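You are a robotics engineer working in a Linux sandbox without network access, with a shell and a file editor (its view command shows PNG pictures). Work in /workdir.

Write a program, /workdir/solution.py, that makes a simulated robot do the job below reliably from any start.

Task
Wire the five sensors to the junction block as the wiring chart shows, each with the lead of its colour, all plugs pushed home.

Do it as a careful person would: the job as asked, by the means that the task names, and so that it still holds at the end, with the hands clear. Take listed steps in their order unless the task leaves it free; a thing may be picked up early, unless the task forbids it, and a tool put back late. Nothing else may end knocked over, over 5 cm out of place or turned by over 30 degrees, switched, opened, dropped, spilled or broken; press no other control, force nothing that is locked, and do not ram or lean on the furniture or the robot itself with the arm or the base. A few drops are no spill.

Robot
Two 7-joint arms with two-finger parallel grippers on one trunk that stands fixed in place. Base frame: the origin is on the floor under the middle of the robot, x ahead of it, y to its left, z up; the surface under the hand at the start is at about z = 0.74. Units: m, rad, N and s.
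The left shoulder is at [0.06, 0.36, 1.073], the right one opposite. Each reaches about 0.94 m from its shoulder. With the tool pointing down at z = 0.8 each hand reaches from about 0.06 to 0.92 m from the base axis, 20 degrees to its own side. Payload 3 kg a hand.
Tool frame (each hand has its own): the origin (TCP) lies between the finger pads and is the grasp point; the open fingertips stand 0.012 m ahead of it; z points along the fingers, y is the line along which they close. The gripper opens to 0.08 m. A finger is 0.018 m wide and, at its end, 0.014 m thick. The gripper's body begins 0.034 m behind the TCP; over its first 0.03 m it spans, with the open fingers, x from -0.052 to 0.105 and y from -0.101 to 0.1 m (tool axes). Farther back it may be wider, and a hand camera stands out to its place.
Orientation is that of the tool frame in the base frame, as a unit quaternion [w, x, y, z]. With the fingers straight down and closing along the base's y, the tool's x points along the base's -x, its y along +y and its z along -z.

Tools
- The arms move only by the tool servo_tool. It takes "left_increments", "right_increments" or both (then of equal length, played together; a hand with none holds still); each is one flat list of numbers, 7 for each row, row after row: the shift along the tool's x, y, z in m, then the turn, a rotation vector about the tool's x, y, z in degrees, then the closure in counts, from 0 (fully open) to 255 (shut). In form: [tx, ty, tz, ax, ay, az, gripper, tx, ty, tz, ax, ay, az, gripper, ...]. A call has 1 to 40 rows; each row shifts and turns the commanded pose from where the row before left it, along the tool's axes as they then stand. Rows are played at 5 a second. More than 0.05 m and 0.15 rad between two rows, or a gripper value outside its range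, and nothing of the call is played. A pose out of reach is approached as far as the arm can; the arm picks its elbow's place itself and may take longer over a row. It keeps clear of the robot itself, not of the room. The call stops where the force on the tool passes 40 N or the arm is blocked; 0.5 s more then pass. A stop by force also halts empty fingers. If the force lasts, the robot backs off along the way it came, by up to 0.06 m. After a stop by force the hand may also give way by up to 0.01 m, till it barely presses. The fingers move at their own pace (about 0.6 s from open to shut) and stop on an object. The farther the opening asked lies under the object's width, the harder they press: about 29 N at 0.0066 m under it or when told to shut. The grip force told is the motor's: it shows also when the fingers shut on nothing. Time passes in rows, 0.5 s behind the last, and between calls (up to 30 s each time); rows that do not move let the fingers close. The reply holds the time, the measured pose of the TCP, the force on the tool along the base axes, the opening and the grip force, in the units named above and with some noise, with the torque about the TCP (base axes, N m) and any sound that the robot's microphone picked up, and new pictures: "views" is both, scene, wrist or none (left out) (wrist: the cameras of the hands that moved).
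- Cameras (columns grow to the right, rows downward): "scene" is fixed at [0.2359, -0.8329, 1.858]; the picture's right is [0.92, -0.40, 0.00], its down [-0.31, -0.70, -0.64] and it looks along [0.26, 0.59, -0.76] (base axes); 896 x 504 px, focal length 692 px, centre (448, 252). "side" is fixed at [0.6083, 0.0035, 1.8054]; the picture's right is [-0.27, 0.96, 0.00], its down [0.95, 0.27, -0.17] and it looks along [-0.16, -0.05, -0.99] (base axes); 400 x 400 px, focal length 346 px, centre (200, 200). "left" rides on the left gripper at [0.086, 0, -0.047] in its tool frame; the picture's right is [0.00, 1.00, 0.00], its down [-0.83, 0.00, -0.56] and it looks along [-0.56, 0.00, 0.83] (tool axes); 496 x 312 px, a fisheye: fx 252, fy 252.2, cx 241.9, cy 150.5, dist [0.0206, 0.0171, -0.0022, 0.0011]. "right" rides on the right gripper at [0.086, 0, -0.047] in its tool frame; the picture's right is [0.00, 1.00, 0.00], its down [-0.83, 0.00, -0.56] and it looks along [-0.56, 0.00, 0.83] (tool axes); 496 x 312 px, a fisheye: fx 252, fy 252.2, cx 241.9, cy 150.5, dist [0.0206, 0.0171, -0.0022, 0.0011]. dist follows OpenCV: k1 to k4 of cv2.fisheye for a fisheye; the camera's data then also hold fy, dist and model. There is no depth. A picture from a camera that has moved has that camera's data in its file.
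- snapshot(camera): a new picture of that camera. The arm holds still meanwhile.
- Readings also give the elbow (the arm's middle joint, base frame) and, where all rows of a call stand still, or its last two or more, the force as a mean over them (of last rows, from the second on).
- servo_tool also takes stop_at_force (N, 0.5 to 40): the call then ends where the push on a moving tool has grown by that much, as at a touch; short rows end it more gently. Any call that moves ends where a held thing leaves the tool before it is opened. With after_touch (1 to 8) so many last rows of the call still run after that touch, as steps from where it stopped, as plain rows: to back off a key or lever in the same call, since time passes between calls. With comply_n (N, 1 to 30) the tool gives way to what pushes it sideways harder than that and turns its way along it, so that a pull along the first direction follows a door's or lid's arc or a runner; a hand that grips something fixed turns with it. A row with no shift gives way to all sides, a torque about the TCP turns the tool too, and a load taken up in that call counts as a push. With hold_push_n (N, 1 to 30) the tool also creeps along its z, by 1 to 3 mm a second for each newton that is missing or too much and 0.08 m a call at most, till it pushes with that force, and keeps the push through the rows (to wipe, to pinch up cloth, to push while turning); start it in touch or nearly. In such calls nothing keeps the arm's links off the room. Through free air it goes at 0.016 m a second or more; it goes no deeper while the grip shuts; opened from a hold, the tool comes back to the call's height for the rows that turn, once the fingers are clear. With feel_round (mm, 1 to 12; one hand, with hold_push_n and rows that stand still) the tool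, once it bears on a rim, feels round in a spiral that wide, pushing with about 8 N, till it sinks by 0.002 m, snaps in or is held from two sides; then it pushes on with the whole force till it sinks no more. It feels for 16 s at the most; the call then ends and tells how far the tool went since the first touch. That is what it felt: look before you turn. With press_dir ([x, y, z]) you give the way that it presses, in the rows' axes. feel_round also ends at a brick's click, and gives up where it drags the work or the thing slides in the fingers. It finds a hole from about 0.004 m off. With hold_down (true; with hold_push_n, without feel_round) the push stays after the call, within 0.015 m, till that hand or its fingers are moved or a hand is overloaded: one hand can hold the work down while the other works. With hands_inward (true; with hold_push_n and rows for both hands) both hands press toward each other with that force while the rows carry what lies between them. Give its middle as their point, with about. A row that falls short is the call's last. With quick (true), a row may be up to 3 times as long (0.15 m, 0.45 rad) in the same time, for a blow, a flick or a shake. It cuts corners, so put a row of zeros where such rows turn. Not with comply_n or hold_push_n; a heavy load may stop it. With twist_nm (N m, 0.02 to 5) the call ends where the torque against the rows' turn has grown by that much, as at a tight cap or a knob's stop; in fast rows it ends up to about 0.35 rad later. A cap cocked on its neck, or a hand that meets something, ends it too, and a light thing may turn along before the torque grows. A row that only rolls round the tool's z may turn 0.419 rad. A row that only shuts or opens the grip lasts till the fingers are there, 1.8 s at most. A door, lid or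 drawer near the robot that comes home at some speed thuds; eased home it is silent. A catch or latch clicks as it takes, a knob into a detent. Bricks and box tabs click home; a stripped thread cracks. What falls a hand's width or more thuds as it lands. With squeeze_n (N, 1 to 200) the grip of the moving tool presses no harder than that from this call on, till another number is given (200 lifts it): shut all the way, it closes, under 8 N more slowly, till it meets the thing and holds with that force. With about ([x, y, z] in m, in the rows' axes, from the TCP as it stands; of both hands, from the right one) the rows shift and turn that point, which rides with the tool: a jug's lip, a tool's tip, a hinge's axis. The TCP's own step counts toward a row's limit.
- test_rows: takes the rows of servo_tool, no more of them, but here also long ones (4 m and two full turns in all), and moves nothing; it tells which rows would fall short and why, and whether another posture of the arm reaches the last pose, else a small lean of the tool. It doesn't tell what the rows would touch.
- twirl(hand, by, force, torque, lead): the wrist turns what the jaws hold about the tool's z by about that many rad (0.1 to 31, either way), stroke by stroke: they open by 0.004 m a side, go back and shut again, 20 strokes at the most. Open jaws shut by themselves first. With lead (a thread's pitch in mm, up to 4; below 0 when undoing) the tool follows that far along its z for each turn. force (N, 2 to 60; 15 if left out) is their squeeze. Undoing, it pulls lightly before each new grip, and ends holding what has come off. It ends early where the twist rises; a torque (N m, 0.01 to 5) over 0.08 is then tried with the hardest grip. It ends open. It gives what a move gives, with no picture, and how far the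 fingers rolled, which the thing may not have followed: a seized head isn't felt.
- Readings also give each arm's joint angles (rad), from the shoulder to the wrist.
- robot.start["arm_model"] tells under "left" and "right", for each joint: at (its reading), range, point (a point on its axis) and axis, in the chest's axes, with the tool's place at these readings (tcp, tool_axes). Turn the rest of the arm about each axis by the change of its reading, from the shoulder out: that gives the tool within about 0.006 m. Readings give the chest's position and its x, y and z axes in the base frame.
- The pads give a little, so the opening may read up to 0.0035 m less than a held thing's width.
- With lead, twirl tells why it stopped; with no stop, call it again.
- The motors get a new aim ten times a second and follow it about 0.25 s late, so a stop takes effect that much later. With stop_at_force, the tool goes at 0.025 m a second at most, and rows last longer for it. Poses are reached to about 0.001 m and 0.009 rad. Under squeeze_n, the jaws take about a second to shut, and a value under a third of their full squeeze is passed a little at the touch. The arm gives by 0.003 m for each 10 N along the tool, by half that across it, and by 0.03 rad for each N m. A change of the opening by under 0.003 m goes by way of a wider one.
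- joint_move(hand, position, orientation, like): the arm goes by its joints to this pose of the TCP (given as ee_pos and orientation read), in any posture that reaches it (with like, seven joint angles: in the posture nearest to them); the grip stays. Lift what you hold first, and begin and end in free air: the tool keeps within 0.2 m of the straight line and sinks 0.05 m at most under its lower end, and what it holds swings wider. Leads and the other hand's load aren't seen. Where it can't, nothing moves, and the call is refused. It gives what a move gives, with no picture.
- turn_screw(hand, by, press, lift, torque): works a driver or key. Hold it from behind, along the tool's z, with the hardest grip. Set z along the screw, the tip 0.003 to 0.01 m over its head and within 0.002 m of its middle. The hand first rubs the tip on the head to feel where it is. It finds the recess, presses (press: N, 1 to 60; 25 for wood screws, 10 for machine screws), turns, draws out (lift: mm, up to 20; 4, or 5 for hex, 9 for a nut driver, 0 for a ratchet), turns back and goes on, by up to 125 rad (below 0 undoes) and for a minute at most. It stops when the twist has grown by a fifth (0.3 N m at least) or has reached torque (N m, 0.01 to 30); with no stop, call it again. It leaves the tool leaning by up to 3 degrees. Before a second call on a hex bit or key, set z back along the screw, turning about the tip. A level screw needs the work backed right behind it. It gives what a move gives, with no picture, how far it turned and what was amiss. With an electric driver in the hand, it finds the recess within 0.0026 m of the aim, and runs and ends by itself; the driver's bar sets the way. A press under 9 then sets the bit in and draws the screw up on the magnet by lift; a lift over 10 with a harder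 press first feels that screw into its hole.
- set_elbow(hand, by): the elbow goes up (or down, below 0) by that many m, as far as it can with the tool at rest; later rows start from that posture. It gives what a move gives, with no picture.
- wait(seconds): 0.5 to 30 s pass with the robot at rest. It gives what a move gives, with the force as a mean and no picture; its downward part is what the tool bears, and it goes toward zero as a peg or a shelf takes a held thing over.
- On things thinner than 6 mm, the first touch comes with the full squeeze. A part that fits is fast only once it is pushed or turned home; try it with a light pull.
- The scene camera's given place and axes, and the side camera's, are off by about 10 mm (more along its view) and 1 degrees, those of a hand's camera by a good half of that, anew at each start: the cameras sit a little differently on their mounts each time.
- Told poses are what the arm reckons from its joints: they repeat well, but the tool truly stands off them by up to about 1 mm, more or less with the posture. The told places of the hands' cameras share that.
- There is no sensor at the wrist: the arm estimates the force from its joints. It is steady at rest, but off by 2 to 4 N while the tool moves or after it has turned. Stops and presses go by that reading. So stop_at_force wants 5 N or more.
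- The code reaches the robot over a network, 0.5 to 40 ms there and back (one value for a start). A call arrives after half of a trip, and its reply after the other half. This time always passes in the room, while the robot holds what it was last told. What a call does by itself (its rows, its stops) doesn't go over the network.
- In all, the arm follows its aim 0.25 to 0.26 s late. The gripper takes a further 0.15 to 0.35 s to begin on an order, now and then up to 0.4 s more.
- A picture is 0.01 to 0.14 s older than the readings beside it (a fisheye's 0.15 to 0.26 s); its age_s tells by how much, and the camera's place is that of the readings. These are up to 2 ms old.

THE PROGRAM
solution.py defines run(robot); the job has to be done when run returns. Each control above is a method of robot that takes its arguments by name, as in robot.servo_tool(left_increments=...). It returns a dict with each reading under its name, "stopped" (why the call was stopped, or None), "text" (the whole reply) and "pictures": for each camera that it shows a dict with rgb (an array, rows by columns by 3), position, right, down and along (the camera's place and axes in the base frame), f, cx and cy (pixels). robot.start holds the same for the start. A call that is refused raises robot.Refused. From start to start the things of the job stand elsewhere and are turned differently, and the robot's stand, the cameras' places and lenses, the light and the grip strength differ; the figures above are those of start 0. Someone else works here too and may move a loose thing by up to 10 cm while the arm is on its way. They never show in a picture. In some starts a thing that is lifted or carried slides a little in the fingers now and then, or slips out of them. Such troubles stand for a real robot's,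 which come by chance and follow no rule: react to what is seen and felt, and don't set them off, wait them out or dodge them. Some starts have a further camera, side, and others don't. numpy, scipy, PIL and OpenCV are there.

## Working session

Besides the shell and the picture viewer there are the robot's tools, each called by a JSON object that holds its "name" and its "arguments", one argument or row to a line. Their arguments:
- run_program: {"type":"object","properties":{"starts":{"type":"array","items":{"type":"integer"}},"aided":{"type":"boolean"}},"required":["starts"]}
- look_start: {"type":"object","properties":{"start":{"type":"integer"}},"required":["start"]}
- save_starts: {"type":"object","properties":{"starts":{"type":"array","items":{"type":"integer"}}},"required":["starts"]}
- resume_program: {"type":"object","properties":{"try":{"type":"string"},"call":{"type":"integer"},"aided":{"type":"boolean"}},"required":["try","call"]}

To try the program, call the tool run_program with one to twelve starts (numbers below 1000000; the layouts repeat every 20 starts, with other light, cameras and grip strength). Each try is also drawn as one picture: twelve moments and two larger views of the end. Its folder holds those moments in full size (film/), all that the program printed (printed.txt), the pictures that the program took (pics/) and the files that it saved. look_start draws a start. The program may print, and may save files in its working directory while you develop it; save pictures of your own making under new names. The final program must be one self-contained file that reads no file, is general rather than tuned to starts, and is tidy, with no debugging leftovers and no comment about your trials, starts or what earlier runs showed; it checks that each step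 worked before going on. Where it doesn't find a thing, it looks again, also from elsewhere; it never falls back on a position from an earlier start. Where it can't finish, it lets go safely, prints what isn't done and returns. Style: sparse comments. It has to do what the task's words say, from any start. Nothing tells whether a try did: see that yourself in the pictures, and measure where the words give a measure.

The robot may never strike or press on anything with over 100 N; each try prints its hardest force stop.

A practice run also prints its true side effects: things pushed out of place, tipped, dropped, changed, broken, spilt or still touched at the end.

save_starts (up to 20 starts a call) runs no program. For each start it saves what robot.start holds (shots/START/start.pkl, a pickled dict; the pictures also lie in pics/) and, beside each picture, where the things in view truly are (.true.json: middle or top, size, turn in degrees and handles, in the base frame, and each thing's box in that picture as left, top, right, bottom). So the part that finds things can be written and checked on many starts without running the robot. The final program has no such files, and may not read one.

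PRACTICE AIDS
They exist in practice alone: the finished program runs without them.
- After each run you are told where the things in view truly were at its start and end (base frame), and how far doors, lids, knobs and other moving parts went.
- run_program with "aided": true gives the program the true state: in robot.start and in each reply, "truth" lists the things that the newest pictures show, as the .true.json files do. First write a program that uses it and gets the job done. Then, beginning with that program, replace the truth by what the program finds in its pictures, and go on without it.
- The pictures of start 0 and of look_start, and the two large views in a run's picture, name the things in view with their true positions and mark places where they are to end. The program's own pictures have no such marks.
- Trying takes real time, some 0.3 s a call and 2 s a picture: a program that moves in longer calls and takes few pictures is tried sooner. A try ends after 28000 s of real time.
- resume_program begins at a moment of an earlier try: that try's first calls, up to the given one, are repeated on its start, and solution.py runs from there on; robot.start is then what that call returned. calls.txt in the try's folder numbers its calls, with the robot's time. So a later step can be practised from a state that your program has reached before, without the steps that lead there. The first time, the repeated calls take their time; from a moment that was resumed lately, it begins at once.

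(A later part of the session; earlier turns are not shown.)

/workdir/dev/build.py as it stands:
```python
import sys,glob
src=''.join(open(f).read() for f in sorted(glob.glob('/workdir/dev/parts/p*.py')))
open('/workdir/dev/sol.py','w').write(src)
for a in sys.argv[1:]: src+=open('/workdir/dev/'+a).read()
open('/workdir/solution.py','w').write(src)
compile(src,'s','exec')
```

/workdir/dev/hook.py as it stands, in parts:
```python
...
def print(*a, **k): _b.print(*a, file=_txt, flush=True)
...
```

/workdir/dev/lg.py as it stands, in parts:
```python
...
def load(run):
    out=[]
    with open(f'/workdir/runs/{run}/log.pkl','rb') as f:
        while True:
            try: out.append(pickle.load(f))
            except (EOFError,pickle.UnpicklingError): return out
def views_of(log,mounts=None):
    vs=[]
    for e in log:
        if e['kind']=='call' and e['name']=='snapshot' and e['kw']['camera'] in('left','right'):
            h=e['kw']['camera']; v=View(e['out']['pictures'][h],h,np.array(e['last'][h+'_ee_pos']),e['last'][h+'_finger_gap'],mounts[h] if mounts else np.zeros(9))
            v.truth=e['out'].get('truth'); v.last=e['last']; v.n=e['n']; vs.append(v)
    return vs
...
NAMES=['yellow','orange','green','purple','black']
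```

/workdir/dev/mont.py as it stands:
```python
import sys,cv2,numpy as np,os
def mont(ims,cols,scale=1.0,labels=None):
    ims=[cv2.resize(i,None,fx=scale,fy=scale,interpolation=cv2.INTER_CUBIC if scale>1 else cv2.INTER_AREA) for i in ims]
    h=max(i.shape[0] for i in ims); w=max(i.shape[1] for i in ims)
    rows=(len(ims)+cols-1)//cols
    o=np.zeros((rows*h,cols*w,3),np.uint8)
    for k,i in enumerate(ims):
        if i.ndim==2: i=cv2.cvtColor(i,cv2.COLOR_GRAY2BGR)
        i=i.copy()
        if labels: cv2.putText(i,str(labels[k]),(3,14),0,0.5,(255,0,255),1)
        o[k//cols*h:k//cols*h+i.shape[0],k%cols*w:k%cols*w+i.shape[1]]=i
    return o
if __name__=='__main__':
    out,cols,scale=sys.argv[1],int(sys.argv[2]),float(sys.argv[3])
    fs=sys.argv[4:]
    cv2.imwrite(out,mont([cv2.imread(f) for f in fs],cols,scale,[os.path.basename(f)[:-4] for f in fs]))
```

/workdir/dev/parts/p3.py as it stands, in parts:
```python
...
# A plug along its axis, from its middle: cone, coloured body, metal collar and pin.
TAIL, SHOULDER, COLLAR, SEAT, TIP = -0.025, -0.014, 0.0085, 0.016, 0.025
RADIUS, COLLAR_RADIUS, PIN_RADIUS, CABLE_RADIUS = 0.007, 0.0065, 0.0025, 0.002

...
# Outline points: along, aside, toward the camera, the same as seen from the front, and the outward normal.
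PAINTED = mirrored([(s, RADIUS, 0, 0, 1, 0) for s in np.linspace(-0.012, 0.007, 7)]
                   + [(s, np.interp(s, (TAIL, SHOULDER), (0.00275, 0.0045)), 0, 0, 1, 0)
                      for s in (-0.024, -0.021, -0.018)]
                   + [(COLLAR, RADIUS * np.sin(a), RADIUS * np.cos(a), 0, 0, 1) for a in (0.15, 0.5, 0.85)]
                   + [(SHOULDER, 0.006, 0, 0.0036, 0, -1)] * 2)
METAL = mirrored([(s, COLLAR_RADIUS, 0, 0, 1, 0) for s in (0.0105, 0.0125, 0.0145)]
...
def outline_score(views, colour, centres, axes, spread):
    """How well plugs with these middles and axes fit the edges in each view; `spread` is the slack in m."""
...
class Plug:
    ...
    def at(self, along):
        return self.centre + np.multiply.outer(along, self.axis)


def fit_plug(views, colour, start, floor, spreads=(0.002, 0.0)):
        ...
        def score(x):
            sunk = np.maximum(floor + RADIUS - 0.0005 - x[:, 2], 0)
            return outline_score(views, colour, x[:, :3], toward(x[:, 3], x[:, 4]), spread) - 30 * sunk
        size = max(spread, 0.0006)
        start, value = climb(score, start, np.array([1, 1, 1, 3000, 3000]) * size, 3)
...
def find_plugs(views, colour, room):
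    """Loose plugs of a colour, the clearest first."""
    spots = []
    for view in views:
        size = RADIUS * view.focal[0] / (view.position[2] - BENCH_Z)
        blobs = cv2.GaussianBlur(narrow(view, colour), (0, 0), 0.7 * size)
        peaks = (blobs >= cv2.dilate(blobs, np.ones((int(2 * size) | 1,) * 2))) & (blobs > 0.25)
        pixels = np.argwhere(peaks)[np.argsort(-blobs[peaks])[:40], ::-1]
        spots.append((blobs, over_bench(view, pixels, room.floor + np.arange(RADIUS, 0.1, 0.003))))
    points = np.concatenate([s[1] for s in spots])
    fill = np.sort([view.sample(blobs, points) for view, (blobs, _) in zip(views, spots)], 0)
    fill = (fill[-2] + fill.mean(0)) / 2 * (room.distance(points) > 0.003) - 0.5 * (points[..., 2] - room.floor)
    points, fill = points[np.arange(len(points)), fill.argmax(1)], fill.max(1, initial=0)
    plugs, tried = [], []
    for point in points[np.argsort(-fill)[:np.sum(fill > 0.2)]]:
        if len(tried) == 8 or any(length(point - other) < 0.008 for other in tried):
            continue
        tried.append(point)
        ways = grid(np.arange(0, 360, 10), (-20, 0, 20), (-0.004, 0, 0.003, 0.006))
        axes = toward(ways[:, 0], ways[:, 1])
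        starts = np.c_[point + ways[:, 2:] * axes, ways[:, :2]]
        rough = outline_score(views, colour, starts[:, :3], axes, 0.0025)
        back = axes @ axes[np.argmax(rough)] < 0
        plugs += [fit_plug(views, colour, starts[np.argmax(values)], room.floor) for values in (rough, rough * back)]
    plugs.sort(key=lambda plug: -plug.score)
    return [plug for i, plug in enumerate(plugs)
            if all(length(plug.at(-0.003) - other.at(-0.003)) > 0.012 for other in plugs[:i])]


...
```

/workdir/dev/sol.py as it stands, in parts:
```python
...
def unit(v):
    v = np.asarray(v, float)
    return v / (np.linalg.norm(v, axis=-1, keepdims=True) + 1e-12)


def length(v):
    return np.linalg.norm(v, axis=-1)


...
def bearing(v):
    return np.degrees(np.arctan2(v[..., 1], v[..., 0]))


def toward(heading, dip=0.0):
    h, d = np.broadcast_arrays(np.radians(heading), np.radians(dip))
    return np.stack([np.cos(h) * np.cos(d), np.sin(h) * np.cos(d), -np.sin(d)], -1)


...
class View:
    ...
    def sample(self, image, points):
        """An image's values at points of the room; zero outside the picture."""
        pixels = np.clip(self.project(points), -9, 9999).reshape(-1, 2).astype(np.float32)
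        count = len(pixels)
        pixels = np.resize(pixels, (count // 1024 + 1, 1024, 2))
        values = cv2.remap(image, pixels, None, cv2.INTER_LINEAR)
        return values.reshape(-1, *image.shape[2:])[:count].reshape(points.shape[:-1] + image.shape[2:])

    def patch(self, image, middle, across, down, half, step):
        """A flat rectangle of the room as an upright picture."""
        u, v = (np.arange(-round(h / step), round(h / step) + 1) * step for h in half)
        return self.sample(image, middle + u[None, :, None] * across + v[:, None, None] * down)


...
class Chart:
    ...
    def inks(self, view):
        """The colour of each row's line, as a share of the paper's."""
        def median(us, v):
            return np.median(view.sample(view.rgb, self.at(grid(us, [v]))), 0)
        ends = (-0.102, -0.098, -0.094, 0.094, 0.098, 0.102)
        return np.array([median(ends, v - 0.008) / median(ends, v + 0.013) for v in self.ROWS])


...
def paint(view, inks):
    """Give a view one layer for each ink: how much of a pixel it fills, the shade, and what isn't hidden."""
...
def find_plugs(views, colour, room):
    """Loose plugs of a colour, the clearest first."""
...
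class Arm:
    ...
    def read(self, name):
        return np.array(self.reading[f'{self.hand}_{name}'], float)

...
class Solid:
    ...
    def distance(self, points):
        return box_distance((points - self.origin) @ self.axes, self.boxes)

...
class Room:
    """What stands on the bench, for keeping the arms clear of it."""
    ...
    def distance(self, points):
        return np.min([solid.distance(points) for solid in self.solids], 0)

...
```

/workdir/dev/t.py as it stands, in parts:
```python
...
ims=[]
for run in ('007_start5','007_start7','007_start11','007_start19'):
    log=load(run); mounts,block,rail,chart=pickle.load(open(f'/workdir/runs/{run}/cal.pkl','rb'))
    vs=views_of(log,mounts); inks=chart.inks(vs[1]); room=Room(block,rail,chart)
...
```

View /workdir/v/b.png

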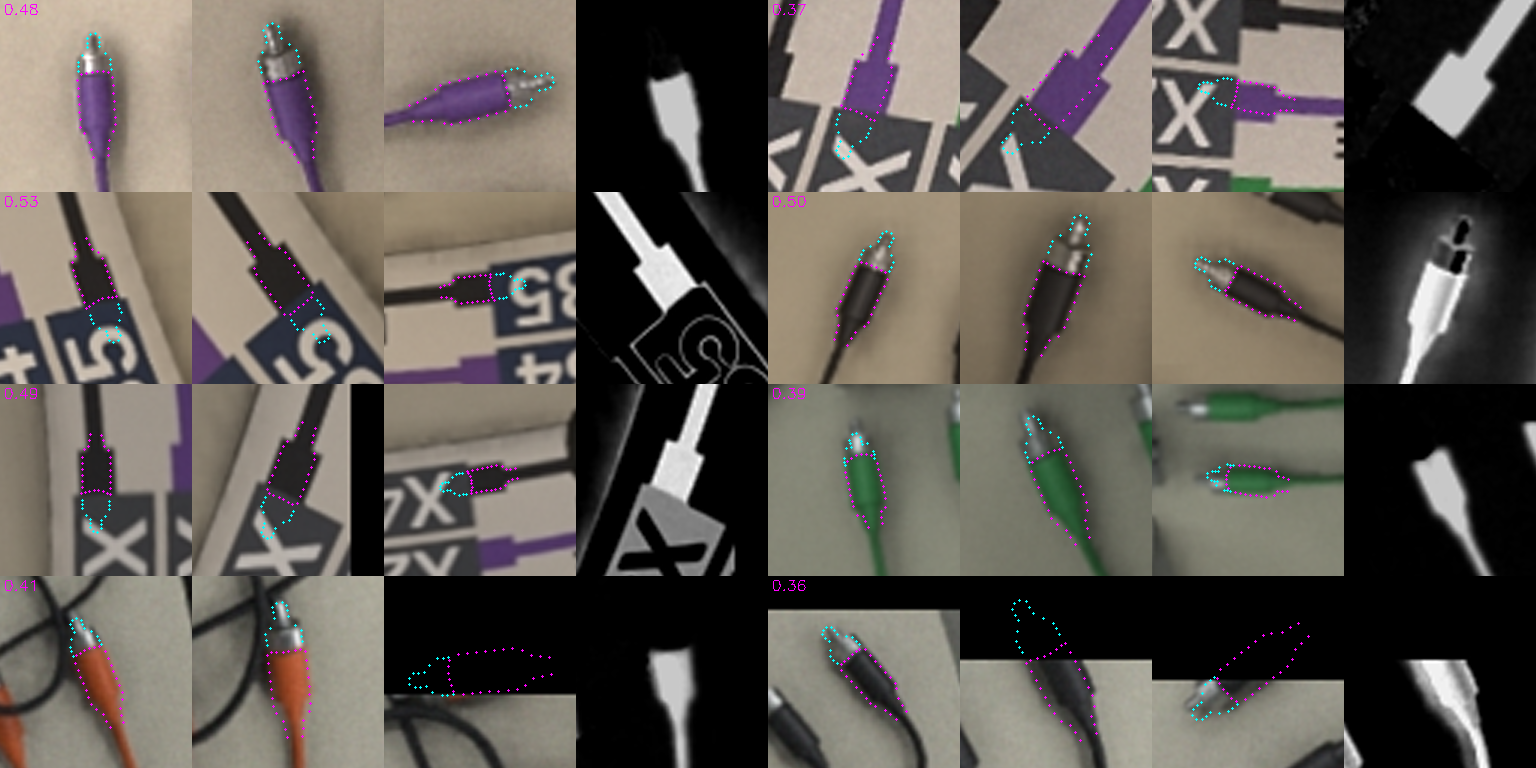

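```bash
cd /workdir/dev && cat > t2.py <<'E'
from lg import *
acc={}
for run in ('007_start5','007_start7','007_start11','007_start19'):
    log=load(run); mounts,block,rail,chart=pickle.load(open(f'/workdir/runs/{run}/cal.pkl','rb'))
    vs=views_of(log,mounts); inks=chart.inks(vs[1]); room=Room(block,rail,chart)
    for idx,cols in (((7,8,9),(0,3)),((15,16,17),(1,2,4))):
        V=[paint(vs[i],inks) for i in idx]
        for c in cols:
            T=np.array([x['centre'] for x in V[0].truth if x['name']==NAMES[c]+' plug'])
            for p in find_plugs(V,c,room):
                k=np.argmin(length(T-p.centre))
                if length(T[k]-p.centre)>0.005: continue
                ax=toward(bearing(p.axis)); 
                for v in V:
                    s=unit(T[k]-v.position)
                    if abs(s@ax)>0.35 or v.sample(v.clear,T[k]+np.outer([-.03,.03],ax)).min()<1: continue
                    a=unit(np.cross(ax,s))
                    im=v.patch(np.dstack([v.rgb/np.median(v.grey),v.layers[c][...,0]]),T[k],ax,a,(0.036,0.012),0.0001)
                    acc.setdefault(c,[]).append(im)
ims=[]
for c in sorted(acc):
    m=np.mean(acc[c],0); m=(m+m[::-1])/2
    print(c,len(acc[c]),'axial',np.round(m[120,400:490:10,3],2),'lat',np.round(m[160:220:10,330,3],2))
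    for im in (np.clip(m[...,2::-1]*170,0,255).astype(np.uint8).copy(),cv2.cvtColor(np.clip(m[...,3]*220,0,255).astype(np.uint8),8)):
        for s,r in ((-25,2.75),(-14,4.5),(-14,7),(8.5,7),(16,6.5),(16,2.5),(25,2.5)):
            for g in (-1,1): cv2.circle(im,(int(360+s*10),int(120+g*r*10)),2,(255,0,255),-1)
        ims.append(im)
cv2.imwrite('../v/b.png',mont(ims,2,0.7))
E
python3 t2.py
```

```text
0 18 axial [0.94 0.85 0.7  0.54 0.37 0.23 0.12 0.03 0.01] lat [1.   0.96 0.81 0.54 0.28 0.11]
1 16 axial [0.93 0.87 0.73 0.54 0.37 0.2  0.08 0.02 0.  ] lat [0.92 0.89 0.74 0.48 0.24 0.09]
2 18 axial [0.92 0.79 0.57 0.37 0.21 0.14 0.06 0.01 0.  ] lat [0.99 0.92 0.71 0.42 0.19 0.06]
3 18 axial [0.98 0.93 0.81 0.69 0.52 0.24 0.07 0.02 0.01] lat [1.   0.98 0.84 0.53 0.24 0.07]
4 13 axial [0.89 0.86 0.69 0.47 0.3  0.25 0.18 0.09 0.05] lat [1.1  1.08 0.89 0.57 0.35 0.27]
```

View /workdir/v/b.png

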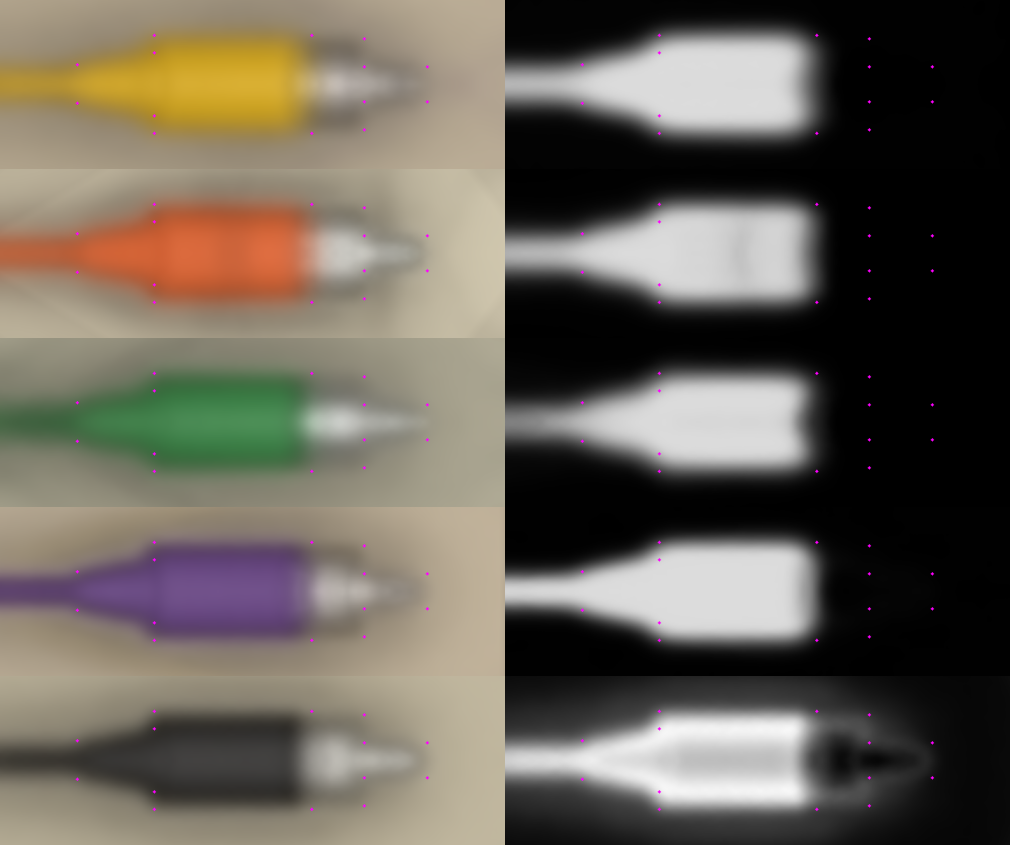

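```bash
cd /workdir/dev && python3 - <<'E'
s=open('parts/p3.py').read()
s=s.replace("-0.025, -0.014, 0.0085, 0.016, 0.025","-0.025, -0.015, 0.0072, 0.016, 0.025").replace("0.007, 0.0065, 0.0025, 0.002","0.007, 0.0063, 0.0025, 0.002")
s=s.replace("np.linspace(-0.012, 0.007, 7)","np.linspace(-0.013, 0.005, 7)").replace("(0.00275, 0.0045)","(0.0026, 0.0052)").replace("(SHOULDER, 0.006, 0, 0.0036, 0, -1)","(SHOULDER, 0.0062, 0, 0.0032, 0, -1)")
s=s.replace("""            sunk = np.maximum(floor + RADIUS - 0.0005 - x[:, 2], 0)
            return outline_score(views, colour, x[:, :3], toward(x[:, 3], x[:, 4]), spread) - 30 * sunk
""","""            axes = toward(x[:, 3], x[:, 4])
            lowest = x[:, 2] - 0.014 * np.abs(axes[:, 2]) - RADIUS * length(axes[:, :2]) - floor
            unlikely = 40 * np.maximum(-0.0007 - lowest, 0) + 0.1 * np.minimum(np.abs(axes[:, 2]), 0.15)
            return outline_score(views, colour, x[:, :3], axes, spread) - unlikely
""")
s=s.replace("""    plugs.sort(key=lambda plug: -plug.score)
""","""    plugs = [plug for plug in plugs if room.distance(plug.at([SHOULDER, COLLAR])).min() > 0.004]
    plugs.sort(key=lambda plug: -plug.score)
""")
open('parts/p3.py','w').write(s)
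E
python3 build.py; python3 t.py | cut -c1-150
```

```text
start5 yellow 0.7s 0.0s 458  | 0.42 [-0.5 -0.9  0.4] dip 0 | 0.42 [ 0.  -0.5  0.3] dip 0 | 0.15 none dip 0
start5 purple 0.7s 0.0s 435  | 0.48 [0.1 0.  0.6] dip 0 | 0.47 [ 0.2 -0.4  0.5] dip 0 | 0.29 none dip -16
start5 black 0.9s 0.2s 740  | 0.22 none dip 1
start5 orange 0.7s 0.0s 403  | 0.47 [-0.1  0.1  0.3] dip 0 | 0.44 [ 0.2 -0.3  0.3] dip 0 | 0.19 none dip 0
start5 green 0.7s 0.0s 429  | 0.46 [0.5 0.1 0.3] dip 0 | 0.46 [ 1.  -0.6  0.3] dip 0 | 0.21 none dip -0
start5 black 1.1s 0.2s 1064  | 0.60 [ 0.1 -0.7  0.3] dip 0 | 0.57 [ 0.4 -0.9  0.4] dip 0 | 0.28 none dip 0
start7 yellow 0.8s 0.0s 446  | 0.41 [-0.1 -0.9 -0.8] dip 0 | 0.40 [ 0.2 -1.  -0.7] dip 0 | 0.14 none dip 0
start7 purple 0.8s 0.0s 450  | 0.46 [ 0.2 -0.6 -0.8] dip 0 | 0.45 [-0.6 -0.5 -0.7] dip 0 | 0.16 none dip 0
start7 black 0.8s 0.1s 314  | 0.24 none dip -27 | 0.23 none dip 0 | 0.22 none dip -23
start7 orange 0.7s 0.0s 480  | 0.47 [-0.6  0.3 -0.8] dip 0 | 0.46 [ 0.4  0.4 -0.6] dip 0 | 0.17 none dip 0
start7 green 0.5s 0.0s 490  | 0.47 [-1.   0.1 -0.5] dip 0 | 0.44 [-0.   1.  -0.2] dip 0 | 0.23 none dip 0
start7 purple 0.4s 0.0s 0  | 0.22 none dip -20
start7 black 0.7s 0.1s 1018  | 0.49 [ 0.1 -0.3 -0.7] dip 0 | 0.47 [-0.6  0.5 -0.7] dip 0 | 0.28 none dip -32
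start11 yellow 0.7s 0.0s 437  | 0.41 [ 0.3 -0.5 -0.2] dip 0 | 0.40 [ 0.6 -0.2 -0.2] dip 0 | 0.14 none dip 0
start11 purple 0.7s 0.0s 425  | 0.51 [ 0.6 -0.1 -0.2] dip 0 | 0.49 [ 0.5 -0.4 -0.2] dip 0 | 0.43 none dip 0
start11 black 0.8s 0.1s 454  | 0.41 none dip -26 | 0.30 none dip 0 | 0.23 none dip 17
start11 orange 0.6s 0.0s 387  | 0.43 [-0.4  1.5 -0.2] dip 0 | 0.39 [ 0.5  0.6 -0.1] dip -0 | 0.18 none dip -14
start11 green 0.3s 0.0s 448  | 0.41 [ 0.6  1.3 -0.2] dip 0 | 0.40 [-0.1  1.  -0.2] dip 0 | 0.14 none dip -0
start11 black 0.8s 0.1s 1349  | 0.44 [ 0.8 -0.  -0.2] dip 0 | 0.35 [2.7 3.9 2.7] dip 0 | 0.30 none dip 14
start19 yellow 0.7s 0.0s 463  | 0.49 [ 0.4  1.3 -1. ] dip 0 | 0.47 [ 0.4  1.5 -1. ] dip 0 | 0.18 none dip -0
start19 purple 0.9s 0.0s 428  | 0.49 [-0.3  0.3 -0.8] dip 0 | 0.47 [ 0.2  0.5 -1. ] dip 0 | 0.20 none dip 0
start19 black 0.8s 0.2s 634  | 0.23 none dip 30 | 0.15 none dip 29 | 0.15 none dip 29
start19 orange 0.5s 0.0s 355  | 0.40 [-0.9  0.1 -1. ] dip 0 | 0.36 [-0.7  0.2 -1. ] dip 0 | 0.29 [-13.3  13.5   0.6] dip -0
start19 green 0.2s 0.0s 474  | 0.38 [ 0.1  1.5 -1.1] dip 0 | 0.38 [ 0.2  1.3 -1. ] dip 0
start19 black 0.8s 0.1s 1291  | 0.40 [-0.3  1.3 -1. ] dip 0 | 0.40 [ 0.2  0.3 -1.1] dip 0 | 0.27 none dip 18
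```

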